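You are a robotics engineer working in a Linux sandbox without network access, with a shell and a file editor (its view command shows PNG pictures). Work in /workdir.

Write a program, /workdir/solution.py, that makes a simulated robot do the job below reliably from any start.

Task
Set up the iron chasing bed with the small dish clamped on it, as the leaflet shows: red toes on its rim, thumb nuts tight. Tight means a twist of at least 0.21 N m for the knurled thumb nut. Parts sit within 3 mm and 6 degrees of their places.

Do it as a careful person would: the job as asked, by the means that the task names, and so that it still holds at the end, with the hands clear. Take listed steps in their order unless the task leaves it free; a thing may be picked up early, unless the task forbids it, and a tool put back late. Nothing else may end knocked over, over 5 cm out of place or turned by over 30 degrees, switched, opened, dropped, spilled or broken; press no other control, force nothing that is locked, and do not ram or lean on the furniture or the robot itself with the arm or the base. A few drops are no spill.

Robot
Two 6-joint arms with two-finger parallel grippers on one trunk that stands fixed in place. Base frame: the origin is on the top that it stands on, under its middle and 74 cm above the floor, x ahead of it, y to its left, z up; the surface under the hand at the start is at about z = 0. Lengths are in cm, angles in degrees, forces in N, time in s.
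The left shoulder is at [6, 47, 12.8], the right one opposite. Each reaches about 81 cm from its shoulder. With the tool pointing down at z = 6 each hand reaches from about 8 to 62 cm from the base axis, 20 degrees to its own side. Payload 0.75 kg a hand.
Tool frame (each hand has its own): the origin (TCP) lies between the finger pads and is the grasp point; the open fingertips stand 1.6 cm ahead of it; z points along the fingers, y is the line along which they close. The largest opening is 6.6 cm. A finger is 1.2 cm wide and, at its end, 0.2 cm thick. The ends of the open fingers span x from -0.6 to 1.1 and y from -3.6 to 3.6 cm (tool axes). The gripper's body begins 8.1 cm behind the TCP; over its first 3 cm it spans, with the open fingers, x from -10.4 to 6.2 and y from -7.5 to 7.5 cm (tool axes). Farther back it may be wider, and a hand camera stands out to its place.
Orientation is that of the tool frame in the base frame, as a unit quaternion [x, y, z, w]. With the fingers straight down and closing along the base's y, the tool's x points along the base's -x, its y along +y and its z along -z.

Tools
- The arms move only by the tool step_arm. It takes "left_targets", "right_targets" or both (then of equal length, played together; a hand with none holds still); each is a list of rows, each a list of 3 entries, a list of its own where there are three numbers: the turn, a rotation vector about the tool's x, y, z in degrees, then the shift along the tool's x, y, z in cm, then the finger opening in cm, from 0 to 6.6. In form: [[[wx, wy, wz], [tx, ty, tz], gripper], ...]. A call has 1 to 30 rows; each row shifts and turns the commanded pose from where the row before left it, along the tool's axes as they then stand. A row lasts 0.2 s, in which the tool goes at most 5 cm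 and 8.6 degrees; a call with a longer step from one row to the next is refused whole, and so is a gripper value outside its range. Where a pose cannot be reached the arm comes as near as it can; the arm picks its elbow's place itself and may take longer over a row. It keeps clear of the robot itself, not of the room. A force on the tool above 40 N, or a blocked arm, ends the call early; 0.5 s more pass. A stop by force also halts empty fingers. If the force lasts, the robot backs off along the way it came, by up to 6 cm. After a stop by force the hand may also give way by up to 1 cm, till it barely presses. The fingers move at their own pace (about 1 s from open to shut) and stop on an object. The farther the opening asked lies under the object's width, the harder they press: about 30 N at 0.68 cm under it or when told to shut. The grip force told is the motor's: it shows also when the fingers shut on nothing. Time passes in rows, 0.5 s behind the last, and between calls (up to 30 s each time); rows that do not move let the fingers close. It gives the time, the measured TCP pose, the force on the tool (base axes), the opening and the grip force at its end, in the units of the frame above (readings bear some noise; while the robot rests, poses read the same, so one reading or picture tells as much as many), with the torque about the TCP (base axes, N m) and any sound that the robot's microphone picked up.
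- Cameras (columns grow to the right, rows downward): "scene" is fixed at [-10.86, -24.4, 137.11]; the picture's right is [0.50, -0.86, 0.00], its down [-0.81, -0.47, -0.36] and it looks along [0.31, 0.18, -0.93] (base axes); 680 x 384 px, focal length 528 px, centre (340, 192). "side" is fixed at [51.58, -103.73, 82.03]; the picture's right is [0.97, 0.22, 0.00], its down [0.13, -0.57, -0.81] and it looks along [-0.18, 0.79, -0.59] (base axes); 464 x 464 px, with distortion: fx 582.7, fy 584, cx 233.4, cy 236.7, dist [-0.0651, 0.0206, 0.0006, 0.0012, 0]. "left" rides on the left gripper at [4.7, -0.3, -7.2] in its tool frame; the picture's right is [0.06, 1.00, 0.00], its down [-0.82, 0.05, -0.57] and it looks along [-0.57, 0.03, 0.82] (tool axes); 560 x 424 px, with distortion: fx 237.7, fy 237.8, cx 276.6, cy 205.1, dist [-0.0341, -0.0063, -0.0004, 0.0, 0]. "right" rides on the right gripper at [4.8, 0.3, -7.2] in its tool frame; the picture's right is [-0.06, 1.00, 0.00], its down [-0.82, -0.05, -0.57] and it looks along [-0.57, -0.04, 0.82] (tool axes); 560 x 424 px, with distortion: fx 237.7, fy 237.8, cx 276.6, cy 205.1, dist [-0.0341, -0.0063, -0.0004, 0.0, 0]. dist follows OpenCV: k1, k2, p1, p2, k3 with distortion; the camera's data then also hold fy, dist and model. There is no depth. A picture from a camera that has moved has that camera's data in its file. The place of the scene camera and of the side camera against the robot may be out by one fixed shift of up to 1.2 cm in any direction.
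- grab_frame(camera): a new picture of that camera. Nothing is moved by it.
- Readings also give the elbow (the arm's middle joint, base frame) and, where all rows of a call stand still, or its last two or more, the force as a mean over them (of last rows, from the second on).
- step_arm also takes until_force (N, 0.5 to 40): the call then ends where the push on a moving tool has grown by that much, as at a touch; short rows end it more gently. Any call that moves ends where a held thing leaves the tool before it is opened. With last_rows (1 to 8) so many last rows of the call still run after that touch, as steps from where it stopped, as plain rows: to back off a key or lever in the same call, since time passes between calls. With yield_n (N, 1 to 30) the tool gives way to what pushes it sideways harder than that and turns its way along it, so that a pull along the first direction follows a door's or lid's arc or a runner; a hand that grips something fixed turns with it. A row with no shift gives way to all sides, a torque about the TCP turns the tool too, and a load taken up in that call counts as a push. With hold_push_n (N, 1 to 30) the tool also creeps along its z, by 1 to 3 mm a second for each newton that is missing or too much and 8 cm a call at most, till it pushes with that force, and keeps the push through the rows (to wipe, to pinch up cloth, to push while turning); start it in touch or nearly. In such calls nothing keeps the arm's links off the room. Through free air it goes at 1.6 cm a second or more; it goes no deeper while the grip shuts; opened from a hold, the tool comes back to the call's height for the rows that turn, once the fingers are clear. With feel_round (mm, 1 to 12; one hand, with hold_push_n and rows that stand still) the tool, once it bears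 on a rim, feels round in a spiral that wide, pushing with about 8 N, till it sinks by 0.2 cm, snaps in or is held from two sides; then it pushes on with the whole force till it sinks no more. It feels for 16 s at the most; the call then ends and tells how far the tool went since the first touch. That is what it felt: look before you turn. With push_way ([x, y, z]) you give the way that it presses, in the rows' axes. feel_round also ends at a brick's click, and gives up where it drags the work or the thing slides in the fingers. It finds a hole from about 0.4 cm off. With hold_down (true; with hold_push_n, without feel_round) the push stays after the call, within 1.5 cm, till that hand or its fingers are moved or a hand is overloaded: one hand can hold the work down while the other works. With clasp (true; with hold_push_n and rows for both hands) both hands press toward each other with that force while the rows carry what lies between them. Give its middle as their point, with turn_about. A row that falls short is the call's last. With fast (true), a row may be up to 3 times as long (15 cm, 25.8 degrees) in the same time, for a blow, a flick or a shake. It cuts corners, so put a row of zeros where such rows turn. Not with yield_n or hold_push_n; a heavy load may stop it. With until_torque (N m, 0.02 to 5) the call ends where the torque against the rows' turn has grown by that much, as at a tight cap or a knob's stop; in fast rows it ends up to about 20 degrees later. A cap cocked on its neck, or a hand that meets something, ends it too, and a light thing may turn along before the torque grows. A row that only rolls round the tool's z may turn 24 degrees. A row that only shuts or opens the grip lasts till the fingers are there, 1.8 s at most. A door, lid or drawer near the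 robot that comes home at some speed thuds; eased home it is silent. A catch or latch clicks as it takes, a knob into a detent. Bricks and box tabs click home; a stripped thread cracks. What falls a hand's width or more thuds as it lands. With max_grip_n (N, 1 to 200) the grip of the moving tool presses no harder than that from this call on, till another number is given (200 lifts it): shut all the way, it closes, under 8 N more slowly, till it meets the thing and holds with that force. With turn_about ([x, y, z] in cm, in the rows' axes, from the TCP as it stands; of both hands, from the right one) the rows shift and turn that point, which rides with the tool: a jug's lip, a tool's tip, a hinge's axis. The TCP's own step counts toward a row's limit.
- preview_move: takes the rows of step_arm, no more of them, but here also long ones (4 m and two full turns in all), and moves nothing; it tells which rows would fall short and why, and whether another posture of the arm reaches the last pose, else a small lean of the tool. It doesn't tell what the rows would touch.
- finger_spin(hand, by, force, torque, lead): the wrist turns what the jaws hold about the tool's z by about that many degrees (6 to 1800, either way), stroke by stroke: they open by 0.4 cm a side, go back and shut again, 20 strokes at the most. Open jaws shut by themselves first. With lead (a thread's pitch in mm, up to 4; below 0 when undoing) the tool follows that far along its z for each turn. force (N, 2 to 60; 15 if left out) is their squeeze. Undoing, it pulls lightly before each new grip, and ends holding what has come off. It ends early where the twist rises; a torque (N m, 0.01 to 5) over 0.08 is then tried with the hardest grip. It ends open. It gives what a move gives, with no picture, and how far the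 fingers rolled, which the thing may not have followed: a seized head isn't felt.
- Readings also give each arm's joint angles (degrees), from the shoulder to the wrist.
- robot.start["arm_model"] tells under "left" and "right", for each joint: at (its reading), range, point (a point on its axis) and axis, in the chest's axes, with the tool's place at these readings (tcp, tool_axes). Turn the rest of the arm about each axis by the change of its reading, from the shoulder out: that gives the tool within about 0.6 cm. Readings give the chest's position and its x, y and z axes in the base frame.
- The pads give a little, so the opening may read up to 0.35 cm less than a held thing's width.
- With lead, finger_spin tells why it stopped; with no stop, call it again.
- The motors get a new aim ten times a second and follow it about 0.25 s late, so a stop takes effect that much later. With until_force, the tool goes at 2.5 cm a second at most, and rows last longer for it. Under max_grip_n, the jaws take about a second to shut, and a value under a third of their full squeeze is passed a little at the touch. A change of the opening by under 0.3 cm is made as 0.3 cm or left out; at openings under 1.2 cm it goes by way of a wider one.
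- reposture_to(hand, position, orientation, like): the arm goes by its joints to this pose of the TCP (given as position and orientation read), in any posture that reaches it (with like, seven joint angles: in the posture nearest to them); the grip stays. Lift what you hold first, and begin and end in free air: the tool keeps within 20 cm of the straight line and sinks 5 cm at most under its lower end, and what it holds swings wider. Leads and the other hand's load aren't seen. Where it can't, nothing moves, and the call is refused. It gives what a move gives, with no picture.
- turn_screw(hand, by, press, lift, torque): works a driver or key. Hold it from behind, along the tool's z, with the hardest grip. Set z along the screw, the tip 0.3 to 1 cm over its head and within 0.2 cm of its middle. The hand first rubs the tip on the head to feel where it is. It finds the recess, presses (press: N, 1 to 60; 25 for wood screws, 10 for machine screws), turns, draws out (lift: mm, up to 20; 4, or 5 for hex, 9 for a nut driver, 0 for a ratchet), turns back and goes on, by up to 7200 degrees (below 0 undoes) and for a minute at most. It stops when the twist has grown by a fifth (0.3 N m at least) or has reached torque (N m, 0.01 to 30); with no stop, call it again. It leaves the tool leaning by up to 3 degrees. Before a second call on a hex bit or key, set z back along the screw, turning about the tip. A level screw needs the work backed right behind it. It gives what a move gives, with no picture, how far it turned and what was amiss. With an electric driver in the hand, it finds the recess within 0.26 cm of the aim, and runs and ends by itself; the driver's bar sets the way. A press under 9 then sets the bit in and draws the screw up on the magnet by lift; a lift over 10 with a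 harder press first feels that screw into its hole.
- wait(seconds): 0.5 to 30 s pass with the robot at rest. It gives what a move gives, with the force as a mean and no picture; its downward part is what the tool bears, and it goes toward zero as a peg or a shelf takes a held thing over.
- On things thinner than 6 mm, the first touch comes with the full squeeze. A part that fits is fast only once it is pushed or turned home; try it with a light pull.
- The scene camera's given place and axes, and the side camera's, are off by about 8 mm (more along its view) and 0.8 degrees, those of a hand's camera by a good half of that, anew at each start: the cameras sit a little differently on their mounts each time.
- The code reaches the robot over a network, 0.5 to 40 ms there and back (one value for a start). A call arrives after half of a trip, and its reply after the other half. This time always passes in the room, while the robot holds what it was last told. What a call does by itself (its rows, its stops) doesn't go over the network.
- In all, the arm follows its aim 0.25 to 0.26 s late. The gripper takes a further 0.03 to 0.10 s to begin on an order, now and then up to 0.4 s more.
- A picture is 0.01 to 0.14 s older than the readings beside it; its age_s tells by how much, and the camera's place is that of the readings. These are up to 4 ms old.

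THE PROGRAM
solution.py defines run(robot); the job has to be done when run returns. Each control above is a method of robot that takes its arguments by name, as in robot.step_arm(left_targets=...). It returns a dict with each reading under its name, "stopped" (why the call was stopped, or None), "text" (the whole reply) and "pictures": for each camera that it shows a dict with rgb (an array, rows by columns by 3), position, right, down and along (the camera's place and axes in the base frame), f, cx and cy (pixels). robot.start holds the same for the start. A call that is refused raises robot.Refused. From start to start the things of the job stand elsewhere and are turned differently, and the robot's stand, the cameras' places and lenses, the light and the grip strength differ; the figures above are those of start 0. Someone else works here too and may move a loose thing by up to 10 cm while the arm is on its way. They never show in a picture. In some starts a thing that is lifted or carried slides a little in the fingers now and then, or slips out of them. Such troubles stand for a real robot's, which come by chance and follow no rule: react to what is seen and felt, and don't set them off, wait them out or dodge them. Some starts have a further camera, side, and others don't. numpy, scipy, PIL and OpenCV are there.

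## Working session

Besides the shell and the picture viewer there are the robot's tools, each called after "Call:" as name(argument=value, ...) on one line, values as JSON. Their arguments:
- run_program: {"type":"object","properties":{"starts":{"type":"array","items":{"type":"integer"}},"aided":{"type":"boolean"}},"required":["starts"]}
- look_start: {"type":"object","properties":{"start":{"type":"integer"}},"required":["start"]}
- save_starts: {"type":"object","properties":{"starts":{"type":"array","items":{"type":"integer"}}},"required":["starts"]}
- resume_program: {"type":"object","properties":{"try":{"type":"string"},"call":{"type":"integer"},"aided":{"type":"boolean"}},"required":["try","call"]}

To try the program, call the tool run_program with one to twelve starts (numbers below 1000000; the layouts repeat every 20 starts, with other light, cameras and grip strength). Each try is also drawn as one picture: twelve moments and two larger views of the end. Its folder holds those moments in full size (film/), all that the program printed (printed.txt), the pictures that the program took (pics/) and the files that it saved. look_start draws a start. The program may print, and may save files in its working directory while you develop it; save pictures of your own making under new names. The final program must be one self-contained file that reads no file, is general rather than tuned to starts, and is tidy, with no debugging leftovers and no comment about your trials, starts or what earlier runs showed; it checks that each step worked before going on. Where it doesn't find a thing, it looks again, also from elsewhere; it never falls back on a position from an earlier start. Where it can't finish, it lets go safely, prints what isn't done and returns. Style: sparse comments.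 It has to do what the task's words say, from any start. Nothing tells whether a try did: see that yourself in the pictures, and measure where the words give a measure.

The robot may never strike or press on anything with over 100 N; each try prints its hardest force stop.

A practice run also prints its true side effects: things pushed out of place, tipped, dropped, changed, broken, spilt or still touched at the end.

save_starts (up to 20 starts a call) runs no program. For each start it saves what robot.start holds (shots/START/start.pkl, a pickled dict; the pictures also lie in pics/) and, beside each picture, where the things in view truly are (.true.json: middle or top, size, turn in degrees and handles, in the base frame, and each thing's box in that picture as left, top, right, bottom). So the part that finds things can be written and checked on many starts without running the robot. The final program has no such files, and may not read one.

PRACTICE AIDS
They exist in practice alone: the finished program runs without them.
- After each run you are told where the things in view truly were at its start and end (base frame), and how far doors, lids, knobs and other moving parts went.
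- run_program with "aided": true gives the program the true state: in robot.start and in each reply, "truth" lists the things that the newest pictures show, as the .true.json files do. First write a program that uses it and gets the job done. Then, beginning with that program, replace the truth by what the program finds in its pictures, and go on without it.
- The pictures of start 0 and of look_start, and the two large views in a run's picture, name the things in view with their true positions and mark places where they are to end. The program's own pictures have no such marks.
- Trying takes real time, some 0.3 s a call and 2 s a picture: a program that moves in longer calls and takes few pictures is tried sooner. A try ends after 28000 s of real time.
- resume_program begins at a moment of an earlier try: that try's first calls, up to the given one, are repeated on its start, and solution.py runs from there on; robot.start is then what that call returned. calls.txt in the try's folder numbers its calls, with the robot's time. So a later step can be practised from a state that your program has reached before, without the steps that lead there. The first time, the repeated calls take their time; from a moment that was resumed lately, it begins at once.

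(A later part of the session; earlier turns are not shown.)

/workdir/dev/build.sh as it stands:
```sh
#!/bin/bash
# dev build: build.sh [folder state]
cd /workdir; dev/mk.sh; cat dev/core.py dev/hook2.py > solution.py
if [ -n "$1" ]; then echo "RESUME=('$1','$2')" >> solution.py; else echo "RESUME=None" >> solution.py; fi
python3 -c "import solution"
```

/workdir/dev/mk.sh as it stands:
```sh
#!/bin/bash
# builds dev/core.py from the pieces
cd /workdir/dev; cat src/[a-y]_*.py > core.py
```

```bash
cd /workdir; sed -n 1440,1740p dev/core.py
```

```text
    def check_load(self, move):
        """Looks at the held part, which may have slid, and gives its goal as seen from here."""
        arm, part = move.arm, move.part
        held, share = in_hand(arm.look(), part, arm.load[1])
        if not self.holds(move):
            raise Trouble(f"the {part.kind.name} has slipped out")
        if share > 0.28:
            arm.load = part, held
        part.pose = arm.tool() @ arm.load[1]
        if not move.final:
            return move.goal
        drift, bed_seen = self.bed_drift([arm.view], move.goal, part)
        if not bed_seen and part.pose[2, 3] > move.goal[2, 3] + 0.6:
            raise Trouble("the bed is not where it was")
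        return shift(drift) @ move.goal

    def aim(self, move):
        """The tool pose that brings the held part to its goal, leaning a little if the arm needs that."""
        arm, part, goal = move.arm, move.part, self.check_load(move)
        leans, pivot = np.array([0, 1, -1, 2, -2]) * (2 if move.final else 6), shift(spot(arm.load[1]))
        tools = pairs(goal @ part.kind.spins @ inv(arm.load[1]), pivot @ about(Y, leans) @ inv(pivot))
        cost = self.room.cost(arm, shift(0.3 * Z) @ tools, arm.opening + 0.4, part)
        cost += length(turn_of(inv(arm.tool()) @ tools)) / 4 + np.resize([0, 3, 3, 6, 6], len(tools))
        cost[~arm.solve(shift((part.kind.entry - part.kind.drop + 0.5) * move.final * Z) @ tools)[1]] = np.inf
        if cost.min() > 30:
            raise Trouble(f"the {part.kind.name} sits askew in the fingers")
        return tools[cost.argmin()]

    def bed_drift(self, views, seat, part):
        """How far the seat lies from its reckoned place by the bed's edges, and whether the views show them."""
        others = [(p.shape, p.pose) for p in self.room.parts if p.placed or p is part]
        bed, share = refit(Bed(), views, self.room.bed, (4, 3, 2, 2), (0.1, 0.2), others)
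        return (spot(bed @ inv(self.room.bed) @ seat) - spot(seat)) * (share > 0.25), share > 0.2

    def set_down(self, move):
        arm = move.arm
        self.travel(arm, shift(2 * Z) @ move.goal @ inv(arm.load[1]))
        self.release_at(move, self.aim(move))
        move.part.stages += 1

    def release_at(self, move, tool):
        arm = move.arm
        arm.slide(shift(0.6 * Z) @ tool, 0.8)
        arm.settle(shift(0.6 * Z) @ tool, 0.3, 0.2, 2)
        arm.slide(shift(-0.25 * Z) @ tool, 0.3, free=False)
        move.part.put(arm.tool() @ arm.load[1])
        self.let_go(arm, move.width + 1.2)

    def descend(self, arm, tool, height, entry):
        """Lowers the tool step by step from this height over its goal; gives the height that it got to."""
        for depth in [*np.arange(height - 0.9, 0.2, -1.2), -0.33]:
            arm.slide(shift(depth * Z) @ tool, 0.3, free=False)
            height = min((spot(arm.tool()) - spot(tool))[2], entry)
            if apart(spot(arm.tool()), spot(tool)) > 0.6:
                return entry
            if height > depth + 0.62:
                return height
        return 0.0

    def thread_on(self, move):
        """Lowers the held part onto its seat, and probes around where it catches on the way."""
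        arm, part, kind = move.arm, move.part, move.part.kind
        entry = height = kind.entry - kind.drop
        self.travel(arm, shift((entry + 1.2) * Z) @ move.goal @ inv(arm.load[1]))
        stud = shift(apply(move.goal, STUD_HOLE * X[None])[0])
        for sideways, turn in self.PROBES:
            tool = shift(sideways) @ stud @ about(Z, turn * (not kind.round)) @ inv(stud) @ self.aim(move)
            above, clear = shift((height + 0.3) * Z) @ tool, height > entry - 0.4
            if clear and spot(arm.load[1] @ move.grasp)[2] > 1:
                raise Trouble(f"the {kind.name} has slid too far out of the fingers")
            if not arm.solve(above)[1]:
                continue
            sunk = max(above[2, 3] - arm.tool()[2, 3], 0)
            if clear and (sunk > 0.4 or length(turn_of(inv(arm.tool()) @ above)) > 4):
                arm.back_off(Z, sunk + 0.8)
            arm.slide(above, 0.6, free=clear)
            if clear and arm.settle(above, 0.05, 0.15) > 0.15:
                continue
            height = self.descend(arm, tool, height, entry)
            if height < 0.45:
                off = spot(self.check_load(move)) - spot(part.pose)
                height = entry if length(off[:2]) > 0.4 else min(-off[2], entry)
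                if height < min(0.5, 0.6 * entry):
                    return
            arm.back_off(Z, height + 0.5 - (spot(arm.tool()) - spot(tool))[2])
        raise Trouble(f"the {kind.name} does not go onto its seat")

    def misplacement(self, views, part, seat):
        """How far the part lies from its seat in these views: the shift, the turn, and the fit's share."""
        pose, share = refit(part.shape, views, part.pose, (7, 4, 2, 2), (0.3, 3), self.neighbours(part))
        turn = angle(pose[:3, 2], Z) if part.kind.round else length(turn_of(inv(seat) @ pose))
        drift, bed_seen = self.bed_drift(views, seat, part)
        return spot(pose) - spot(seat) - drift, turn, share * bed_seen

    def is_seated(self, arm, part, seat):
        """Checks the part from where the hand is and, if that leaves doubt, from two more sides."""
        for closer in (False, True):
            views = self.close_views(arm, spot(seat), 15 + part.shape.radius) if closer else [arm.look()]
            off, turn, share = self.misplacement(views or [arm.view], part, seat)
            if share > part.kind.sure - 0.05 * closer and length(off) < 0.28 and turn < 5.5:
                return True
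        return False

    def centre_dish(self, arm, dish, seat, tool):
        """Takes the dish by its rim again, where the tool let go of it, and shifts it until it is centred."""
        for attempt in range(6):
            views = self.close_views(arm, spot(seat), 22, 3)
            off, turn, share = self.misplacement(views or [arm.view], dish, seat)
            if share < DISH.sure or turn > 4 or length(off) > 1:
                return False
            if length(off[:2]) < 0.1 + 0.02 * attempt:
                return True
            arm.grip, off[2] = 2.0, 0
            self.travel(arm, tool @ shift(-3 * Z))
            arm.slide(tool @ shift(-0.8 * Z))
            arm.settle(tool, 0.08, 0.12, 4)
            along = tool[:3, 0] * ((spot(arm.tool()) - spot(tool)) @ tool[:3, 0])
            arm.set_grip(0)
            arm.settle(shift(along - off) @ tool, 0.04, 0.3, 6)
            tool = arm.tool()
            self.let_go(arm, 1.8)
        return False

    def twist(self, arm):
        """Winds the wrist up in small steps and gives the twist that the nut took before it or the fingers gave."""
        twists, best, start = [0.0], 0.0, arm.q[5]
        while best < FIRM and arm.q[5] - start < 36 and len(twists) < 24 and sum(t > 0.2 for t in twists) < 8:
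            if arm.roll(1.4 if twists[-1] > 0.12 else 2.8, rest=3):
                break
            twists.append(-np.dot(arm.reply[arm.side + "_moment"], arm.tool()[:3, 2]))
            best = max(best, np.mean(twists[-2:]))
            if best > 0.2 and np.mean(twists[-2:]) < best - 0.06:
                break
        return best

    def reach_nut(self, nut, seat):
        """Sets the handier hand round the nut; gives the arm, the tool's place and how far it can roll either way."""
        options = []
        for arm in self.arms:
            for lean, span in ((0, 140), (0, 100), (2, 120), (4, 80), (6, 60), (9, 45), (12, 35)):
                hold = about(Z, heading(spot(seat) - arm.shoulder)) @ about(Y, -lean) @ DOWN @ shift(-1.45 * Z)
                tools = shift(spot(seat)) @ hold @ about(Z, np.linspace(-span, span, 15))
                cost = self.room.cost(arm, tools, 3.8, nut, comfort=0.1, backs=(0, 2.5)).max()
                options.append((cost + 0.5 * lean + 280 / span + (arm is not self.busy), arm, hold, span))
        cost, arm, hold, span = min(options, key=lambda option: option[0])
        if cost == np.inf:
            raise Trouble("neither hand can turn a thumb nut")
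        arm.grip = 3.8
        self.travel(arm, shift(spot(seat)) @ hold @ shift(-2.5 * Z))
        pose, share = refit(nut.shape, [arm.look()], nut.pose, (7, 4, 2, 2), (0.2, 1), self.neighbours(nut))
        tool = shift(spot(seat) + (spot(pose) - spot(seat)) * [1, 1, 0] * (share > NUT.sure)) @ hold
        if arm.settle(tool @ shift(-2.2 * Z), 0.15, 0.35) > 0.3:
            raise Trouble("the hand does not settle over a thumb nut")
        arm.slide(tool, 0.5, free=False)
        return arm, spot(tool), span

    def tighten(self, nut, seat):
        """Runs the nut down in long strokes; once it is snug, twists it with the middle of the pads."""
        arm, place, span = self.reach_nut(nut, seat)
        snug, twists = False, []
        for _ in range(int(2200 / span) + 5):
            arm.settle(shift(place - spot(arm.tool())) @ arm.tool(), 0.4, 0.3, 2)
            arm.roll((-18 + 11 * (1 - len(twists) % 3) if snug else -span) - arm.q[5] - arm.errors[5])
            arm.settle(shift(place - spot(arm.tool())) @ arm.tool() @ shift(-0.3 * snug * X), 0.12, 0.15, 4)
            arm.set_grip(0)
            if abs(arm.opening - 2.6) > 0.4:
                raise Trouble("the fingers have missed a thumb nut")
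            if snug:
                twists.append(self.twist(arm))
                if max(twists) >= (FIRM if len(twists) < 4 else ENOUGH):
                    return
                snug = twists[-1] > 0.13
            else:
                snug = arm.roll(2 * span, 12, 2, until_torque=0.2)
            arm.set_grip(3.8)
        raise Trouble("a thumb nut does not draw tight")

    def fasten(self, nut, place):
        for _ in range(4):
            seat = self.room.bed @ place
            try:
                self.tighten(nut, seat)
                self.let_go(self.busy, 3.8)
                nut.pose = seat
                if self.is_seated(self.busy, nut, seat):
                    return
            except Trouble as trouble:
                print(trouble)
                self.let_go(self.busy, 3.8)
            self.check_bed()
        raise Trouble("a thumb nut could not be tightened")

    def seat(self, move, seat):
        arm, part = move.arm, move.part
        self.thread_on(move)
        tool, part.pose = arm.tool(), seat
        self.let_go(arm, move.width + 1.0)
        if not (self.centre_dish(arm, part, seat, tool) if part.kind is DISH else self.is_seated(arm, part, seat)):
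            raise self.lose(part, "does not sit right")

    def put_back(self):
        """Returns a held part to where it was taken from, or notes it as lost if the hand is empty."""
        if not self.move:
            return
        move, arm, part = self.move, self.move.arm, self.move.part
        arm.set_grip(0)
        part.pose = arm.tool() @ arm.load[1]
        if not self.holds(move):
            self.lose(part, "fell")
            arm.load = self.move = None
            return
        self.lift()
        tool = move.origin @ move.pick
        tool = shift(Z * max(-self.headroom(tool), 0)) @ tool
        self.travel(arm, shift(2 * Z) @ tool)
        self.release_at(move, tool)

    def put_down(self):
        """The last resort for a held part: it is set down right below the hand."""
        if self.move:
            tool = self.move.arm.tool()
            self.release_at(self.move, shift(-Z * self.headroom(tool)) @ tool)

    def headroom(self, tool):
        """How high the held part is above the ground with the tool at this pose."""
        hull = apply(tool @ self.move.arm.load[1], self.move.part.shape.hull)
        return (hull[:, 2] - self.room.ground(hull)).min()

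    def recover(self):
        """After a trouble: empties the hand and finds again whatever is lost."""
        arm = self.busy
        over_bed = apart(spot(arm.tool()), spot(self.room.bed)) < 15
        self.put_back()
        arm.back_off(Z, 2)
        if over_bed:
            self.check_bed()
        self.search(self.lost_at)

    def install(self, kind, place):
        """Brings one part to its seat, by way of the table where it has to be turned or handed over."""
        troubles = []
        while len(troubles) < 20 and sum(troubles) < 9:
            try:
                if any(troubles[-1:]):
                    self.recover()
                seat = self.room.bed @ place
                part, move = self.choose(kind, seat)
                if move:
                    self.pick(move)
                    if not move.final:
                        self.set_down(move)
                        troubles.append(False)
                        continue
                    self.seat(move, kind.loose(seat))
                part.pose, part.placed = kind.loose(seat), True
                return part
            except Trouble as trouble:
                print(trouble)
                troubles.append(True)
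        raise Trouble(f"a {kind.name} could not be put in place")

    def assemble(self):
        self.take_stock(views=self.get_bearings())
        while self.steps:
            self.complete(*self.steps[0])
            self.steps.pop(0)

    def complete(self, kind, place):
        part = self.install(kind, place)
        if kind is NUT:
            self.fasten(part, place)

    def withdraw(self):
        for attempt in (1, 2, 3):
            try:
                for arm in sorted(self.arms, key=lambda a: a is not self.busy):
                    self.park(arm)
                return
            except Trouble as trouble:
                print(trouble)
                self.busy.back_off(Z, 3 * attempt)
        raise Trouble("the hands could not be parked")


def run(robot):
    job = Job(robot)
    for stage in (job.assemble, job.put_back, job.put_down, job.withdraw):
        try:
            stage()
        except (Trouble, robot.Refused) as trouble:
            print(f"Giving up: {trouble}")
    if job.steps:
        print("Not done: " + ", ".join(kind.name for kind, _ in job.steps))
    else:
        print("The dish is clamped on the bed.")
```

```bash
cd /workdir; dev/build.sh; tail -2 solution.py
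```

```text
    job.mark('end'); pickle.dump(dict(fol=FOL,pics=spy.pics,states=job.states,start=dict(spy.start)),open('log.pkl','wb'))
RESUME=None
```

Call:
run_program(starts=[351,352,353,354,355,356,357,358,359,360,361,362], aided=true)

```text
start 351: the program ran to its end; ended at 1658 s after 945 calls; force stops 0; side effects: none; picture: runs/027_start351/film.png
truly, at the start (base frame, cm): iron chasing bed middle [36.6, 11.5, 4.7], turned -89.0 degrees; round steel stake middle [51.0, -24.7, 1.8], turned -29.0 degrees; wooden backing ring middle [45.5, -8.8, 1.8], turned -89.0 degrees; small scribed dish middle [40.6, 42.9, 2.0], turned -64.0 degrees; clamp pillar middle [25.0, 32.1, 2.8], turned 146.0 degrees; red-toed clamp finger middle [34.4, -6.5, 1.5], turned -179.0 degrees; clamp pillar middle [18.6, 26.4, 0.9], turned 91.0 degrees; red-toed clamp finger middle [40.7, -19.0, 1.5], turned 152.0 degrees; clamp pillar middle [19.1, 14.2, 1.8], turned -32.0 degrees; red-toed clamp finger middle [38.5, -25.9, 1.5], turned -14.0 degrees; knurled thumb nut middle [15.6, -23.4, 0.9], turned 93.0 degrees; knurled thumb nut middle [22.4, -12.4, 1.9], turned -179.0 degrees; knurled thumb nut middle [20.8, 4.5, 1.0], turned -60.0 degrees; beige felt board middle [36.6, 11.5, 0.5], turned -89.0 degrees; leaflet middle [64.4, 8.2, 13.3], turned -91.0 degrees
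truly, at the end (base frame, cm): iron chasing bed middle [36.7, 11.5, 4.7], turned -89.0 degrees; round steel stake middle [36.8, 11.5, 3.6], turned 5.0 degrees; wooden backing ring middle [36.8, 11.5, 3.6], turned 145.0 degrees; small scribed dish middle [36.8, 11.4, 5.4], turned -93.0 degrees; clamp pillar middle [32.4, 18.7, 4.6], turned 136.0 degrees; red-toed clamp finger middle [45.8, 11.6, 6.9], turned 1.0 degrees; clamp pillar middle [32.6, 4.1, 4.6], turned 30.0 degrees; red-toed clamp finger middle [32.2, 19.2, 6.9], turned 121.0 degrees; clamp pillar middle [45.2, 11.6, 4.6], turned 7.0 degrees; red-toed clamp finger middle [32.4, 3.5, 6.9], turned -119.0 degrees; knurled thumb nut middle [32.6, 4.1, 8.2], turned 40.0 degrees; knurled thumb nut middle [32.4, 18.7, 8.2], turned -167.0 degrees; knurled thumb nut middle [45.2, 11.6, 8.2], turned -104.0 degrees; beige felt board middle [36.7, 11.5, 0.5], turned -89.0 degrees
INJECTED DROP of stake at [42.6  4.1  8.9] | INJECTED DROP of ring at [44.6 -2.8 13.1] | INJECTED DROP of clamp finger at [ 38.6 -17.9   8.3] | INJECTED DROP of thumb nut at [ 18.6 -17.4   9.8]

start 352: the program ran to its end; ended at 1814 s after 1057 calls; force stops 0; side effects: none; picture: runs/027_start352/film.png
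truly, at the start (base frame, cm): iron chasing bed middle [35.3, 12.5, 4.7], turned -90.0 degrees; round steel stake middle [35.5, -11.7, 1.8], turned -155.0 degrees; wooden backing ring middle [46.0, -9.4, 1.8], turned 103.0 degrees; small scribed dish middle [38.1, 36.7, 2.0], turned -171.0 degrees; clamp pillar middle [15.5, 18.4, 1.8], turned -62.0 degrees; red-toed clamp finger middle [47.1, -20.4, 1.5], turned 168.0 degrees; clamp pillar middle [24.2, 28.2, 2.8], turned 37.0 degrees; red-toed clamp finger middle [35.1, -24.4, 1.5], turned 39.0 degrees; clamp pillar middle [24.2, 45.4, 2.8], turned -73.0 degrees; red-toed clamp finger middle [45.5, -26.3, 1.2], turned -130.0 degrees; knurled thumb nut middle [21.6, -5.9, 1.9], turned 49.0 degrees; knurled thumb nut middle [27.8, -29.8, 0.9], turned 69.0 degrees; knurled thumb nut middle [16.5, -21.0, 0.9], turned 110.0 degrees; beige felt board middle [35.3, 12.5, 0.5], turned -90.0 degrees; leaflet middle [64.7, 2.3, 13.3], turned -90.0 degrees
truly, at the end (base frame, cm): iron chasing bed middle [35.3, 12.4, 4.7], turned -90.0 degrees; round steel stake middle [35.3, 12.4, 3.6], turned -120.0 degrees; wooden backing ring middle [35.4, 12.5, 3.6], turned 173.0 degrees; small scribed dish middle [38.1, 36.7, 2.0], turned -171.0 degrees; clamp pillar middle [43.7, 12.4, 4.6], turned 9.0 degrees; red-toed clamp finger middle [47.1, -20.4, 1.5], turned 168.0 degrees; clamp pillar middle [31.1, 19.7, 4.6], turned -6.0 degrees; red-toed clamp finger middle [35.1, -24.4, 1.5], turned 39.0 degrees; clamp pillar middle [37.2, 38.0, 3.1], turned -28.0 degrees; red-toed clamp finger middle [45.5, -26.3, 1.2], turned -130.0 degrees; knurled thumb nut middle [21.6, -5.9, 1.9], turned 49.0 degrees; knurled thumb nut middle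 [27.8, -29.8, 0.9], turned 69.0 degrees; knurled thumb nut middle [16.5, -21.0, 0.9], turned 110.0 degrees; beige felt board middle [35.3, 12.4, 0.5], turned -90.0 degrees
INJECTED DROP of stake at [37.6  4.6  8.7] | INJECTED DROP of pillar at [39.8 15.9 18.3] | the pillar is no longer where it was | INJECTED DROP of pillar at [32.5 36.6 13.2] | no pillar was found | no pillar was found | no pillar was found | no pillar was found | no pillar was found | no pillar was found | no pillar was found | no pillar was found | NOT FINISHED a pillar could not be put in place

start 353: the program ran to its end; ended at 1144 s after 665 calls; force stops 0; side effects: none; picture: runs/027_start353/film.png
truly, at the start (base frame, cm): iron chasing bed middle [29.0, 12.3, 4.7], turned 86.0 degrees; round steel stake middle [36.2, -19.3, 1.8], turned 33.0 degrees; wooden backing ring middle [38.8, -10.4, 1.8], turned -92.0 degrees; small scribed dish middle [36.0, 39.4, 2.0], turned -164.0 degrees; clamp pillar middle [19.0, 32.7, 2.8], turned -12.0 degrees; red-toed clamp finger middle [29.3, -13.2, 1.5], turned -45.0 degrees; clamp pillar middle [23.6, 38.0, 2.8], turned -152.0 degrees; red-toed clamp finger middle [30.5, -28.6, 1.1], turned 140.0 degrees; clamp pillar middle [18.1, 44.1, 2.8], turned -56.0 degrees; red-toed clamp finger middle [38.0, -28.3, 1.3], turned 55.0 degrees; knurled thumb nut middle [17.8, -26.4, 1.9], turned -17.0 degrees; knurled thumb nut middle [10.9, -8.5, 0.9], turned -148.0 degrees; knurled thumb nut middle [13.2, -18.4, 0.9], turned -175.0 degrees; beige felt board middle [30.9, 10.4, 0.5], turned -92.0 degrees; leaflet middle [59.3, 8.1, 13.3], turned -90.0 degrees
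truly, at the end (base frame, cm): iron chasing bed middle [29.0, 12.3, 4.7], turned 86.0 degrees; round steel stake middle [39.8, -10.2, 2.5], turned 176.0 degrees; wooden backing ring middle [39.8, -10.3, 1.8], turned -93.0 degrees; small scribed dish middle [36.0, 39.4, 2.0], turned -164.0 degrees; clamp pillar middle [19.0, 32.7, 2.8], turned -12.0 degrees; red-toed clamp finger middle [29.3, -13.2, 1.5], turned -45.0 degrees; clamp pillar middle [23.6, 38.0, 2.8], turned -152.0 degrees; red-toed clamp finger middle [30.5, -28.6, 1.1], turned 140.0 degrees; clamp pillar middle [18.1, 44.1, 2.8], turned -56.0 degrees; red-toed clamp finger middle [38.0, -28.3, 1.3], turned 55.0 degrees; knurled thumb nut middle [17.8, -26.4, 1.9], turned -17.0 degrees; knurled thumb nut middle [10.9, -8.5, 0.9], turned -148.0 degrees; knurled thumb nut middle [13.2, -18.4, 0.9], turned -175.0 degrees; beige felt board middle [30.9, 10.4, 0.5], turned -92.0 degrees; leaflet middle [59.3, 8.1, 13.3], turned -90.0 degrees
INJECTED DROP of stake at [ 37.5 -10.4  14.7] | no stake was found | no stake was found | no stake was found | no stake was found | no stake was found | no stake was found | no stake was found | no stake was found | NOT FINISHED a stake could not be put in place

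start 354: the program ran to its end; ended at 1463 s after 845 calls; force stops 0; side effects: none; picture: runs/027_start354/film.png
truly, at the start (base frame, cm): iron chasing bed middle [31.6, 2.4, 4.7], turned -89.0 degrees; round steel stake middle [30.1, -33.7, 1.8], turned 103.0 degrees; wooden backing ring middle [40.3, -18.0, 1.8], turned -89.0 degrees; small scribed dish middle [32.9, 32.0, 2.0], turned -110.0 degrees; clamp pillar middle [12.5, 17.6, 1.8], turned -45.0 degrees; red-toed clamp finger middle [29.2, -15.7, 1.5], turned -179.0 degrees; clamp pillar middle [17.8, 31.8, 2.8], turned 127.0 degrees; red-toed clamp finger middle [44.6, -35.5, 1.5], turned 21.0 degrees; clamp pillar middle [11.7, 22.5, 1.8], turned 53.0 degrees; red-toed clamp finger middle [29.4, -28.7, 1.5], turned -179.0 degrees; knurled thumb nut middle [15.6, -14.8, 1.0], turned 118.0 degrees; knurled thumb nut middle [13.5, -2.2, 0.9], turned -12.0 degrees; knurled thumb nut middle [20.6, -22.9, 1.9], turned 25.0 degrees; beige felt board middle [31.6, 2.4, 0.5], turned -89.0 degrees; leaflet middle [59.4, -1.5, 13.3], turned -89.0 degrees
truly, at the end (base frame, cm): iron chasing bed middle [31.6, 2.3, 4.7], turned -89.0 degrees; round steel stake middle [31.6, 2.3, 3.6], turned 127.0 degrees; wooden backing ring middle [31.6, 2.3, 3.6], turned -67.0 degrees; small scribed dish middle [31.6, 2.4, 5.4], turned -119.0 degrees; clamp pillar middle [40.1, 2.4, 4.6], turned 39.0 degrees; red-toed clamp finger middle [40.6, 2.4, 6.9], turned 1.0 degrees; clamp pillar middle [27.5, -5.1, 4.6], turned -129.0 degrees; red-toed clamp finger middle [27.2, -5.4, 6.9], turned -119.0 degrees; clamp pillar middle [27.4, 9.6, 4.6], turned 53.0 degrees; red-toed clamp finger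 middle [27.1, 10.0, 6.9], turned 121.0 degrees; knurled thumb nut middle [27.3, 9.6, 8.2], turned -21.0 degrees; knurled thumb nut middle [40.1, 2.4, 8.2], turned -47.0 degrees; knurled thumb nut middle [27.5, -5.0, 8.2], turned 24.0 degrees
the stake has moved | INJECTED DROP of pillar at [23.8  6.2 12.7] | INJECTED DROP of clamp finger at [ 32.5 -12.9  12.9] | INJECTED DROP of clamp finger at [ 33.  -22.3  14. ] | INJECTED DROP of thumb nut at [ 21.  -22.9   9. ]

start 355: the program ran to its end; ended at 2193 s after 1308 calls; force stops 0; side effects: none; picture: runs/027_start355/film.png
truly, at the start (base frame, cm): iron chasing bed middle [31.7, 3.1, 4.7], turned -89.0 degrees; round steel stake middle [45.9, -34.3, 1.8], turned -132.0 degrees; wooden backing ring middle [40.5, -17.3, 1.8], turned -89.0 degrees; small scribed dish middle [36.5, 25.9, 2.0], turned 94.0 degrees; clamp pillar middle [26.5, 36.2, 2.8], turned -95.0 degrees; red-toed clamp finger middle [30.1, -18.6, 1.5], turned 169.0 degrees; clamp pillar middle [19.6, 31.7, 2.8], turned 148.0 degrees; red-toed clamp finger middle [46.7, -26.7, 1.5], turned 156.0 degrees; clamp pillar middle [13.1, 0.3, 1.8], turned -59.0 degrees; red-toed clamp finger middle [38.6, -30.9, 1.5], turned 80.0 degrees; knurled thumb nut middle [17.2, -28.3, 1.9], turned 142.0 degrees; knurled thumb nut middle [13.3, -11.3, 0.9], turned 136.0 degrees; knurled thumb nut middle [15.9, -17.1, 1.0], turned -28.0 degrees; beige felt board middle [31.7, 3.1, 0.5], turned -89.0 degrees; leaflet middle [59.0, 0.9, 13.3], turned -91.0 degrees
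truly, at the end (base frame, cm): iron chasing bed middle [31.7, 3.1, 4.7], turned -89.0 degrees; wooden backing ring middle [31.7, 3.2, 3.6], turned -56.0 degrees; small scribed dish middle [31.7, 3.3, 5.4], turned 92.0 degrees; clamp pillar middle [27.5, -4.2, 4.6], turned -69.0 degrees; red-toed clamp finger middle [40.7, 3.3, 6.9], turned 1.0 degrees; red-toed clamp finger middle [27.1, 10.8, 6.9], turned 120.0 degrees; clamp pillar middle [40.2, 3.2, 4.6], turned -36.0 degrees; red-toed clamp finger middle [27.3, -4.7, 6.9], turned -119.0 degrees; knurled thumb nut middle [27.5, -4.2, 8.2], turned 64.0 degrees; knurled thumb nut middle [40.1, 3.2, 8.2], turned 173.0 degrees; knurled thumb nut middle [27.4, 10.4, 8.2], turned 37.0 degrees
INJECTED DROP of pillar at [31.8 27.7 12.6] | INJECTED DROP of dish at [29.8 16.7 14. ] | INJECTED DROP of clamp finger at [ 41.5 -16.9  20.9] | INJECTED DROP of thumb nut at [19.2 -7.  13.7] | no thumb nut was found | no thumb nut was found

start 356: the program ran to its end; ended at 2037 s after 1176 calls; force stops 0; side effects: none; picture: runs/027_start356/film.png
truly, at the start (base frame, cm): iron chasing bed middle [36.0, 7.5, 4.7], turned -90.0 degrees; round steel stake middle [50.6, -21.9, 1.8], turned 34.0 degrees; wooden backing ring middle [44.5, -13.0, 1.8], turned -90.0 degrees; small scribed dish middle [42.1, 38.3, 2.0], turned -50.0 degrees; clamp pillar middle [24.8, 33.1, 2.8], turned 131.0 degrees; red-toed clamp finger middle [37.1, -11.4, 1.5], turned -86.0 degrees; clamp pillar middle [29.2, 37.3, 2.8], turned 76.0 degrees; red-toed clamp finger middle [40.4, -31.8, 0.5], turned -1.0 degrees; clamp pillar middle [19.5, 12.9, 1.8], turned -44.0 degrees; red-toed clamp finger middle [36.1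, -25.8, 1.5], turned -88.0 degrees; knurled thumb nut middle [25.9, -21.2, 1.9], turned 66.0 degrees; knurled thumb nut middle [19.3, 4.8, 1.3], turned 73.0 degrees; knurled thumb nut middle [23.8, -27.4, 1.9], turned 31.0 degrees; beige felt board middle [36.0, 7.5, 0.5], turned -90.0 degrees; leaflet middle [64.3, 6.5, 13.3], turned -92.0 degrees
truly, at the end (base frame, cm): iron chasing bed middle [35.9, 7.6, 4.7], turned -90.0 degrees; round steel stake middle [36.0, 7.6, 3.6], turned 62.0 degrees; wooden backing ring middle [35.9, 7.7, 3.6], turned 101.0 degrees; small scribed dish middle [36.1, 7.5, 5.4], turned -77.0 degrees; clamp pillar middle [31.7, 0.4, 4.6], turned 18.0 degrees; red-toed clamp finger middle [45.0, 7.6, 6.9], turned -1.0 degrees; clamp pillar middle [31.7, 14.9, 4.6], turned 69.0 degrees; red-toed clamp finger middle [31.4, -0.2, 6.9], turned -120.0 degrees; clamp pillar middle [44.4, 7.5, 4.6], turned 7.0 degrees; red-toed clamp finger middle [31.5, 15.5, 6.9], turned 120.0 degrees; knurled thumb nut middle [31.7, 14.9, 8.2], turned 103.0 degrees; knurled thumb nut middle [44.4, 7.6, 8.2], turned -48.0 degrees; knurled thumb nut middle [31.7, 0.3, 8.2], turned 27.0 degrees; beige felt board middle [36.0, 7.6, 0.5], turned -90.0 degrees
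INJECTED DROP of ring at [35.6  2.6 13. ] | INJECTED DROP of pillar at [25.2 32.9  9. ] | the pillar is no longer where it was | INJECTED DROP of pillar at [35.2 18.3 14.6] | INJECTED DROP of thumb nut at [31.1 -6.2 12.7]

start 357: the program ran to its end; ended at 1632 s after 978 calls; force stops 0; side effects: none; picture: runs/027_start357/film.png
truly, at the start (base frame, cm): iron chasing bed middle [37.6, 8.5, 4.7], turned 5.0 degrees; round steel stake middle [48.4, -31.2, 1.5], turned -23.0 degrees; wooden backing ring middle [44.5, -13.0, 1.8], turned -90.0 degrees; small scribed dish middle [42.3, 35.7, 2.0], turned 138.0 degrees; clamp pillar middle [27.1, 42.1, 2.8], turned 122.0 degrees; red-toed clamp finger middle [32.6, -11.3, 1.5], turned -5.0 degrees; clamp pillar middle [22.3, 30.0, 2.8], turned 72.0 degrees; red-toed clamp finger middle [36.8, -23.2, 1.5], turned 32.0 degrees; clamp pillar middle [22.3, 43.6, 2.8], turned 83.0 degrees; red-toed clamp finger middle [36.3, -30.1, 1.5], turned 115.0 degrees; knurled thumb nut middle [20.0, 1.5, 1.0], turned -170.0 degrees; knurled thumb nut middle [18.1, -9.0, 0.9], turned -26.0 degrees; knurled thumb nut middle [17.0, -15.6, 0.9], turned -46.0 degrees; beige felt board middle [36.0, 7.5, 0.5], turned -90.0 degrees; leaflet middle [63.5, 7.5, 13.3], turned -90.0 degrees
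truly, at the end (base frame, cm): iron chasing bed middle [37.6, 8.5, 4.7], turned 5.0 degrees; round steel stake middle [37.6, 8.6, 3.6], turned 127.0 degrees; wooden backing ring middle [37.6, 8.6, 3.6], turned 136.0 degrees; small scribed dish middle [37.6, 8.6, 5.4], turned 37.0 degrees; clamp pillar middle [37.0, 17.0, 4.6], turned 87.0 degrees; red-toed clamp finger middle [45.8, 4.7, 6.9], turned -26.0 degrees; clamp pillar middle [45.3, 4.9, 4.6], turned 131.0 degrees; red-toed clamp finger middle [36.8, 17.6, 6.9], turned 95.0 degrees; clamp pillar middle [30.7, 3.7, 4.6], turned 117.0 degrees; red-toed clamp finger middle [30.2, 3.4, 6.9], turned -146.0 degrees; knurled thumb nut middle [45.2, 4.9, 8.2], turned -46.0 degrees; knurled thumb nut middle [36.9, 17.0, 8.2], turned -25.0 degrees; knurled thumb nut middle [30.7, 3.7, 8.2], turned -80.0 degrees; beige felt board middle [36.0, 7.5, 0.5], turned -90.0 degrees
INJECTED DROP of pillar at [31.5 34.3 16.6] | INJECTED DROP of dish at [33.7 12.7 13.6] | the dish has moved | the dish has moved | INJECTED DROP of clamp finger at [ 37.6 -11.6  11.5] | INJECTED DROP of thumb nut at [34.   9.5 14.2]

start 358: the program ran to its end; ended at 1541 s after 880 calls; force stops 0; side effects: none; picture: runs/027_start358/film.png
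truly, at the start (base frame, cm): iron chasing bed middle [35.1, 7.5, 4.7], turned -168.0 degrees; round steel stake middle [40.6, -24.5, 1.8], turned 46.0 degrees; wooden backing ring middle [44.7, -13.1, 1.8], turned -90.0 degrees; small scribed dish middle [39.9, 34.4, 2.0], turned 84.0 degrees; clamp pillar middle [16.1, 21.4, 1.8], turned -99.0 degrees; red-toed clamp finger middle [32.9, -22.4, 1.5], turned -137.0 degrees; clamp pillar middle [22.0, 34.1, 2.8], turned -4.0 degrees; red-toed clamp finger middle [33.6, -30.5, 1.5], turned -179.0 degrees; clamp pillar middle [18.7, 27.2, 1.8], turned 3.0 degrees; red-toed clamp finger middle [49.4, -31.0, 1.3], turned 114.0 degrees; knurled thumb nut middle [16.9, -3.3, 0.9], turned -46.0 degrees; knurled thumb nut middle [20.0, -16.1, 1.0], turned -137.0 degrees; knurled thumb nut middle [16.8, -28.1, 0.9], turned 28.0 degrees; beige felt board middle [36.2, 7.4, 0.5], turned -90.0 degrees; leaflet middle [64.6, 5.0, 13.3], turned -90.0 degrees
truly, at the end (base frame, cm): iron chasing bed middle [35.1, 7.6, 4.7], turned -168.0 degrees; round steel stake middle [35.2, 7.6, 3.6], turned 72.0 degrees; wooden backing ring middle [35.2, 7.7, 3.6], turned 153.0 degrees; small scribed dish middle [35.0, 7.5, 5.4], turned 62.0 degrees; clamp pillar middle [41.4, 13.2, 4.6], turned -141.0 degrees; red-toed clamp finger middle [41.7, 13.6, 6.9], turned 42.0 degrees; clamp pillar middle [37.0, -0.7, 4.6], turned 51.0 degrees; red-toed clamp finger middle [26.6, 10.2, 6.9], turned 162.0 degrees; clamp pillar middle [27.1, 10.2, 4.6], turned 20.0 degrees; red-toed clamp finger middle [37.1, -1.2, 6.9], turned -78.0 degrees; knurled thumb nut middle [41.4, 13.3, 8.2], turned 2.0 degrees; knurled thumb nut middle [27.1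, 10.1, 8.2], turned -12.0 degrees; knurled thumb nut middle [37.0, -0.7, 8.2], turned -64.0 degrees; beige felt board middle [36.2, 7.4, 0.5], turned -90.0 degrees
INJECTED DROP of pillar at [33.6 13.4 12.3] | INJECTED DROP of pillar at [19.6 25.4  8.8] | the clamp finger is no longer where it was | INJECTED DROP of thumb nut at [26.5  0.8 13.4] | INJECTED DROP of thumb nut at [19.2 -7.4  9.2]

start 359: the program ran to its end; ended at 1560 s after 897 calls; force stops 0; side effects: none; picture: runs/027_start359/film.png
truly, at the start (base frame, cm): iron chasing bed middle [31.0, 2.5, 4.7], turned -90.0 degrees; round steel stake middle [34.9, -35.3, 1.8], turned -104.0 degrees; wooden backing ring middle [39.5, -18.0, 1.8], turned -90.0 degrees; small scribed dish middle [37.5, 34.7, 2.0], turned -180.0 degrees; clamp pillar middle [13.0, -4.3, 1.8], turned -28.0 degrees; red-toed clamp finger middle [27.9, -35.8, 1.4], turned 116.0 degrees; clamp pillar middle [16.7, 27.5, 2.8], turned -157.0 degrees; red-toed clamp finger middle [29.8, -27.8, 1.5], turned -104.0 degrees; clamp pillar middle [25.9, 36.4, 2.8], turned 100.0 degrees; red-toed clamp finger middle [27.3, -15.4, 1.5], turned -169.0 degrees; knurled thumb nut middle [16.7, -33.4, 1.9], turned -44.0 degrees; knurled thumb nut middle [13.9, -27.7, 0.9], turned 123.0 degrees; knurled thumb nut middle [14.9, -11.1, 1.0], turned 92.0 degrees; beige felt board middle [31.0, 2.5, 0.5], turned -90.0 degrees; leaflet middle [57.6, -2.4, 13.3], turned -90.0 degrees
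truly, at the end (base frame, cm): iron chasing bed middle [31.0, 2.6, 4.7], turned -90.0 degrees; round steel stake middle [31.0, 2.5, 3.6], turned -64.0 degrees; wooden backing ring middle [30.9, 2.5, 3.6], turned -63.0 degrees; small scribed dish middle [31.0, 2.6, 5.4], turned 132.0 degrees; clamp pillar middle [39.5, 2.5, 4.6], turned 7.0 degrees; red-toed clamp finger middle [26.5, -5.1, 6.9], turned -120.0 degrees; clamp pillar middle [26.7, 9.8, 4.6], turned -171.0 degrees; red-toed clamp finger middle [26.5, 10.4, 6.9], turned 120.0 degrees; clamp pillar middle [26.8, -4.7, 4.6], turned 43.0 degrees; red-toed clamp finger middle [39.9, 2.6, 6.9], turned 0.0 degrees; knurled thumb nut middle [26.7, -4.7, 8.2], turned -71.0 degrees; knurled thumb nut middle [26.7, 9.9, 8.2], turned -82.0 degrees; knurled thumb nut middle [39.4, 2.6, 8.2], turned -113.0 degrees
INJECTED DROP of pillar at [12.7 -4.8  9.6] | INJECTED DROP of pillar at [18.9 22.8 13.7] | the pillar is no longer where it was | INJECTED DROP of clamp finger at [ 29.2 -28.    9.6] | INJECTED DROP of thumb nut at [21.2 -8.9 11.6]

start 360: the program ran to its end; ended at 2317 s after 1352 calls; force stops 0; side effects: none; picture: runs/027_start360/film.png
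truly, at the start (base frame, cm): iron chasing bed middle [36.0, 2.5, 4.7], turned -90.0 degrees; round steel stake middle [36.2, -28.8, 1.8], turned -45.0 degrees; wooden backing ring middle [44.5, -18.0, 1.8], turned -90.0 degrees; small scribed dish middle [40.9, 30.8, 2.0], turned -119.0 degrees; clamp pillar middle [18.1, 16.9, 1.8], turned -146.0 degrees; red-toed clamp finger middle [47.6, -29.9, 1.5], turned 161.0 degrees; clamp pillar middle [17.4, -3.4, 0.9], turned 91.0 degrees; red-toed clamp finger middle [43.5, -35.3, 1.5], turned 160.0 degrees; clamp pillar middle [24.3, 31.1, 2.8], turned 25.0 degrees; red-toed clamp finger middle [33.3, -21.4, 1.5], turned 165.0 degrees; knurled thumb nut middle [25.6, -19.1, 1.9], turned 165.0 degrees; knurled thumb nut middle [19.6, -33.5, 0.9], turned 129.0 degrees; knurled thumb nut middle [26.4, -24.4, 1.9], turned 82.0 degrees; beige felt board middle [36.0, 2.5, 0.5], turned -90.0 degrees; leaflet middle [62.8, 4.0, 13.3], turned -92.0 degrees
truly, at the end (base frame, cm): iron chasing bed middle [38.5, 1.2, 4.7], turned -93.0 degrees; round steel stake middle [38.6, 1.2, 3.6], turned -15.0 degrees; wooden backing ring middle [38.5, 1.2, 3.6], turned -30.0 degrees; small scribed dish middle [38.4, 1.2, 5.4], turned -138.0 degrees; clamp pillar middle [46.9, 0.6, 4.6], turned -100.0 degrees; red-toed clamp finger middle [34.5, 9.2, 6.9], turned 117.0 degrees; clamp pillar middle [33.9, -5.8, 4.6], turned 109.0 degrees; red-toed clamp finger middle [33.6, -6.3, 6.9], turned -123.0 degrees; clamp pillar middle [34.8, 8.7, 4.6], turned 4.0 degrees; red-toed clamp finger middle [47.4, 0.6, 6.9], turned -2.0 degrees; knurled thumb nut middle [46.9, 0.7, 8.2], turned -168.0 degrees; knurled thumb nut middle [33.8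, -5.9, 8.2], turned 132.0 degrees; knurled thumb nut middle [34.7, 8.7, 8.2], turned -7.0 degrees
the right arm was held up: stopped in row 7 (right hand): the held thing left the tool; the commanded pose is now the measured one | the pillar is no longer where it was | INJECTED DROP of pillar at [ 15.7 -12.5   7.6] | the right arm was held up: stopped in row 5 (right hand): the held thing left the tool; the commanded pose is now the measured one | the right arm was held up: stopped in row 6 (right hand): the held thing left the tool; the commanded pose is now the measured one | the fingers have missed a thumb nut | the fingers have missed a thumb nut | INJECTED DROP of thumb nut at [19.1 -7.   9.1] | INJECTED DROP of thumb nut at [ 29.  -20.2  12.4] | no thumb nut was found

start 361: the program ran to its end; ended at 2525 s after 1503 calls; force stops 0; side effects: none; picture: runs/027_start361/film.png
truly, at the start (base frame, cm): iron chasing bed middle [31.0, 2.5, 4.7], turned -90.0 degrees; round steel stake middle [27.3, -34.1, 1.8], turned -51.0 degrees; wooden backing ring middle [42.6, -18.4, 1.8], turned 83.0 degrees; small scribed dish middle [41.2, 33.4, 2.0], turned 83.0 degrees; clamp pillar middle [10.9, 17.3, 1.8], turned -95.0 degrees; red-toed clamp finger middle [28.5, -15.5, 1.5], turned -180.0 degrees; clamp pillar middle [25.6, 29.7, 2.8], turned -80.0 degrees; red-toed clamp finger middle [30.8, -23.1, 1.5], turned 58.0 degrees; clamp pillar middle [13.9, 30.6, 1.8], turned 78.0 degrees; red-toed clamp finger middle [38.1, -34.5, 1.5], turned 115.0 degrees; knurled thumb nut middle [12.0, -32.3, 0.9], turned 59.0 degrees; knurled thumb nut middle [13.7, -5.9, 0.9], turned -29.0 degrees; knurled thumb nut middle [13.4, -17.7, 0.9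], turned 40.0 degrees; beige felt board middle [31.0, 2.5, 0.5], turned -90.0 degrees; leaflet middle [58.5, 2.5, 13.3], turned -90.0 degrees
truly, at the end (base frame, cm): iron chasing bed middle [31.0, 2.5, 4.7], turned -90.0 degrees; round steel stake middle [31.0, 2.5, 3.6], turned -24.0 degrees; wooden backing ring middle [30.9, 2.4, 3.6], turned 171.0 degrees; small scribed dish middle [31.0, 2.6, 5.4], turned 70.0 degrees; clamp pillar middle [26.8, 9.9, 4.6], turned -73.0 degrees; red-toed clamp finger middle [40.1, 2.6, 6.9], turned 0.0 degrees; clamp pillar middle [39.5, 2.5, 4.6], turned -72.0 degrees; red-toed clamp finger middle [26.5, 10.2, 6.9], turned 120.0 degrees; clamp pillar middle [26.8, -4.9, 4.6], turned -176.0 degrees; red-toed clamp finger middle [26.5, -5.2, 6.9], turned -120.0 degrees; knurled thumb nut middle [26.0, -24.6, 1.9], turned 1.0 degrees; knurled thumb nut middle [39.5, 2.5, 8.2], turned -68.0 degrees; knurled thumb nut middle [26.8, 9.8, 8.2], turned 57.0 degrees
INJECTED DROP of ring at [32.4 -0.3 13.8] | INJECTED DROP of dish at [43.6 31.9 14.3] | INJECTED DROP of clamp finger at [ 33.9 -10.4  12.8] | INJECTED DROP of thumb nut at [ 23.8 -20.7   6.9] | no thumb nut was found | no thumb nut was found | no thumb nut was found | no thumb nut was found | no thumb nut was found | no thumb nut was found | no thumb nut was found | no thumb nut was found | NOT FINISHED a thumb nut could not be put in place

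start 362: the program ran to its end; ended at 1787 s after 1029 calls; force stops 0; side effects: none; picture: runs/027_start362/film.png
truly, at the start (base frame, cm): iron chasing bed middle [31.0, 2.5, 4.7], turned -90.0 degrees; round steel stake middle [42.6, -36.5, 1.5], turned 67.0 degrees; wooden backing ring middle [39.5, -18.0, 1.8], turned -90.0 degrees; small scribed dish middle [27.3, 32.2, 2.0], turned -100.0 degrees; clamp pillar middle [14.4, 11.7, 1.8], turned 155.0 degrees; red-toed clamp finger middle [27.4, -20.0, 1.5], turned 163.0 degrees; clamp pillar middle [12.5, -1.6, 0.9], turned 93.0 degrees; red-toed clamp finger middle [46.9, -29.4, 0.9], turned -90.0 degrees; clamp pillar middle [14.6, 25.9, 1.8], turned 95.0 degrees; red-toed clamp finger middle [32.5, -29.1, 1.5], turned 88.0 degrees; knurled thumb nut middle [19.7, -22.6, 1.9], turned 105.0 degrees; knurled thumb nut middle [18.1, -36.9, 1.3], turned 179.0 degrees; knurled thumb nut middle [12.8, -15.5, 0.9], turned 62.0 degrees; beige felt board middle [31.0, 2.5, 0.5], turned -90.0 degrees; leaflet middle [57.9, 4.0, 13.3], turned -90.0 degrees
truly, at the end (base frame, cm): iron chasing bed middle [31.0, 2.6, 4.7], turned -90.0 degrees; round steel stake middle [31.0, 2.5, 3.6], turned -140.0 degrees; wooden backing ring middle [30.9, 2.5, 3.6], turned -70.0 degrees; small scribed dish middle [31.0, 2.6, 5.4], turned -140.0 degrees; clamp pillar middle [39.4, 2.5, 4.6], turned -142.0 degrees; red-toed clamp finger middle [40.0, 2.6, 6.9], turned -1.0 degrees; clamp pillar middle [26.8, 9.8, 4.6], turned -83.0 degrees; red-toed clamp finger middle [26.4, -5.2, 6.9], turned -120.0 degrees; clamp pillar middle [26.7, -4.8, 4.6], turned 158.0 degrees; red-toed clamp finger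 middle [26.5, 10.4, 6.9], turned 120.0 degrees; knurled thumb nut middle [39.4, 2.6, 8.2], turned 105.0 degrees; knurled thumb nut middle [26.7, -4.7, 8.2], turned 82.0 degrees; knurled thumb nut middle [26.7, 9.9, 8.2], turned -145.0 degrees
INJECTED DROP of pillar at [13.2  6.3 15.6] | the left arm was held up: stopped in row 5 (left hand): the held thing left the tool; the commanded pose is now the measured one | INJECTED DROP of clamp finger at [ 37.6 -15.2  12.1] | INJECTED DROP of thumb nut at [ 21.1 -21.    8.4] | INJECTED DROP of thumb nut at [ 24.8 -32.8   9.1]
```

```bash
cd /workdir; cat /tmp/b1.py; cat dev/mont.py; ls runs/027_start361; grep -n "INJECTED DROP of thumb" -A40 runs/027_start361/log.txt | cut -c1-200 | head -90
```

```text
import sys,types,pickle,glob,time; sys.path.insert(0,'/workdir/dev')
from core import *
np.set_printoptions(precision=2,suppress=True,linewidth=190)
class Ref(Exception): pass
def rep(**k): raise Ref()
def load(folder):
    L=pickle.load(open(f'/workdir/runs/{folder}/log.pkl','rb'))
    job=Job(types.SimpleNamespace(start=L['start'],Refused=Ref,reposture_to=rep))
    files=sorted((f for f in glob.glob(f'/workdir/runs/{folder}/pics/*.png') if not f.split('/')[-1].startswith('000')),key=lambda f:int(f.split('/')[-1].split('_')[0]))
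    assert len(files)==len(L['pics'])
    def state(name):
        st=L['states'][name]
        for a,d in zip(job.arms,st['arms']): a.__dict__.update(d)
        r=job.room; r.floor=0; r.bed,r.board,r.leaflet=st['bed'],st['board'],st['leaflet']; r.sheet.half_width=st['hw']; r.parts=[]
        for n,pose,placed in st['parts']:
            p=Part([k for k in KINDS if k.name==n][0],pose); p.pose=pose; p.placed=placed; r.parts.append(p)
    def view(i):
        p=L['pics'][i]; return View(getattr(job,p['cam']),dict(p['pic'],rgb=cv2.imread(files[i])[...,::-1]),p['reply'][p['cam']+'_opening'])
    return L,job,state,view
if __name__=='__main__':
  rng=np.random.default_rng(0)
  for folder in sys.argv[1:]:
    L,job,state,view=load(folder)
    for st,tag in (('0','get_bearings'),('6','centre_dish')):
        state(st); idx=[i for i,p in enumerate(L['pics']) if p['tag'].endswith(tag)]; views=[view(i) for i in idx[1:3]]; bed=job.room.bed
        out=[]
        for d in (0,1.5,4,10):
            step=frame(Z*rng.uniform(-25,25)*(d>0),d*radial(rng.uniform(0,360))); old=bed@step
            placed=[types.SimpleNamespace(shape=p.shape,pose=old@inv(bed)@p.pose) for p in job.room.parts if p.placed]; t=time.time()
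            b,sh=locate_bed(views,old,placed); e=inv(bed)@b; out.append(f'{d}: sh {sh:.2f} e {length(spot(e)[:2]):.2f} {turn_of(e)[2]:.1f} ({time.time()-t:.0f}s)')
        print(folder,st,' | '.join(out))
    sh=[]
    for i,p in enumerate(L['pics']):
        if p['tag'].endswith('aim/check_load') and 'thread_on' in p['tag'] and i%3==0:
            sh.append([refit(Bed(),[view(i)],bed@shift(d*radial(rng.uniform(0,360))),(4,3,2,2),(0.1,0.2))[1] for d in (0,0.5,1,3,8)])
    print('  drift shares min',np.min(sh,0),'max',np.max(sh,0))
import sys,pickle,numpy as np,cv2
def mont(ims,out,cols=3,labels=None,s=1):
    h,w=max(i.shape[0] for i in ims),max(i.shape[1] for i in ims)
    rows=(len(ims)+cols-1)//cols
    W=np.zeros((rows*h,cols*w,3),np.uint8)
    for j,i in enumerate(ims):
        i=np.ascontiguousarray(i).copy()
        if i.ndim==2: i=np.dstack([i]*3)
        if labels: cv2.putText(i,str(labels[j]),(4,14),0,0.5,(0,255,255),1)
        W[(j//cols)*h:(j//cols)*h+i.shape[0],(j%cols)*w:(j%cols)*w+i.shape[1]]=i
    if s!=1: W=cv2.resize(W,None,fx=s,fy=s,interpolation=cv2.INTER_CUBIC if s>1 else cv2.INTER_AREA)
    cv2.imwrite(out,W[...,::-1])
calls.txt
film
film.png
log.pkl
log.txt
pics
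printed.txt
solution.py
224:INJECTED DROP of thumb nut at [ 23.8 -20.7   6.9]
225-  775 take_stock missing [('thumb nut', 1)] cpu 96
226-  830 lie_of thumb nut [39.69  2.11  8.26] sh 0.60 T[-0.05 -0.06  0.06] tilt 2/0
227-  830 take_stock missing [('thumb nut', 1)] cpu 103
228-no thumb nut was found
229-  837 check_bed [31.24  2.15  2.8 ] [0.   0.   0.11]
230-  859 lie_of thumb nut [44.06 -1.07  3.53] sh 0.26 T[ 4.32 -3.23 -4.67] tilt 73/0
231-  865 lie_of thumb nut [39.7   2.21  8.3 ] sh 0.60 T[-0.04  0.05  0.1 ] tilt 4/0
232-  871 lie_of thumb nut [25.24  4.51  5.65] sh 0.30 T[-1.78 -4.93 -2.55] tilt 82/0
233-  879 lie_of thumb nut [35.38 -2.6   5.81] sh 0.25 T[-4.36 -4.76 -2.39] tilt 86/0
234-  879 take_stock missing [('thumb nut', 1)] cpu 114
235-  931 lie_of thumb nut [37.66  3.04  8.43] sh 0.23 T[-2.07  0.88  0.23] tilt 95/0
236-  931 take_stock missing [('thumb nut', 1)] cpu 121
237-no thumb nut was found
238-  938 check_bed [31.24  2.15  2.8 ] [0.   0.   0.11]
239-  960 lie_of thumb nut [25.02  1.45  5.94] sh 0.17 T[-2.   -7.99 -2.26] tilt 74/0
240-  966 lie_of thumb nut [39.64  2.18  8.28] sh 0.59 T[-0.09  0.02  0.08] tilt 1/0
241-  966 take_stock missing [('thumb nut', 1)] cpu 130
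242-  1025 lie_of thumb nut [39.63  2.17  8.26] sh 0.46 T[-0.11  0.01  0.06] tilt 2/0
243-  1031 lie_of thumb nut [26.12 -2.39  6.22] sh 0.27 T[ -0.9  -11.83  -1.98] tilt 97/0
244-  1039 lie_of thumb nut [30.12 -4.03  6.16] sh 0.36 T[-9.62 -6.2  -2.04] tilt 88/0
245-  1039 take_stock missing [('thumb nut', 1)] cpu 140
246-no thumb nut was found
247-  1048 check_bed [31.24  2.15  2.8 ] [0.   0.   0.11]
248-  1074 lie_of thumb nut [35.5  -2.63  5.63] sh 0.32 T[-4.24 -4.79 -2.57] tilt 95/0
249-  1082 lie_of thumb nut [33.75 -3.52  5.93] sh 0.23 T[-5.99 -5.68 -2.27] tilt 78/0
250-  1082 take_stock missing [('thumb nut', 1)] cpu 149
251-  1137 lie_of thumb nut [39.64  2.08  8.32] sh 0.58 T[-0.1  -0.08  0.12] tilt 2/0
252-  1143 lie_of thumb nut [36.37 -1.67  5.58] sh 0.26 T[-3.37 -3.83 -2.62] tilt 91/0
253-  1149 lie_of thumb nut [35.83 -2.12  5.97] sh 0.25 T[-3.91 -4.28 -2.23] tilt 88/0
254-  1149 take_stock missing [('thumb nut', 1)] cpu 158
255-no thumb nut was found
256-  1156 check_bed [31.24  2.15  2.8 ] [0.   0.   0.11]
257-  1181 lie_of thumb nut [25.51  5.28  5.86] sh 0.29 T[-1.51 -4.15 -2.34] tilt 90/0
258-  1189 lie_of thumb nut [32.25 -4.21  5.96] sh 0.31 T[-7.49 -6.38 -2.24] tilt 118/0
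259-  1189 take_stock missing [('thumb nut', 1)] cpu 167
260-  1238 lie_of thumb nut [39.68  2.1   8.25] sh 0.59 T[-0.05 -0.06  0.05] tilt 3/0
261-  1238 take_stock missing [('thumb nut', 1)] cpu 174
262-no thumb nut was found
263-  1245 check_bed [31.24  2.15  2.8 ] [0.   0.   0.11]
264-  1267 lie_of thumb nut [35.58 -2.55  5.58] sh 0.25 T[-4.16 -4.71 -2.62] tilt 95/0
```

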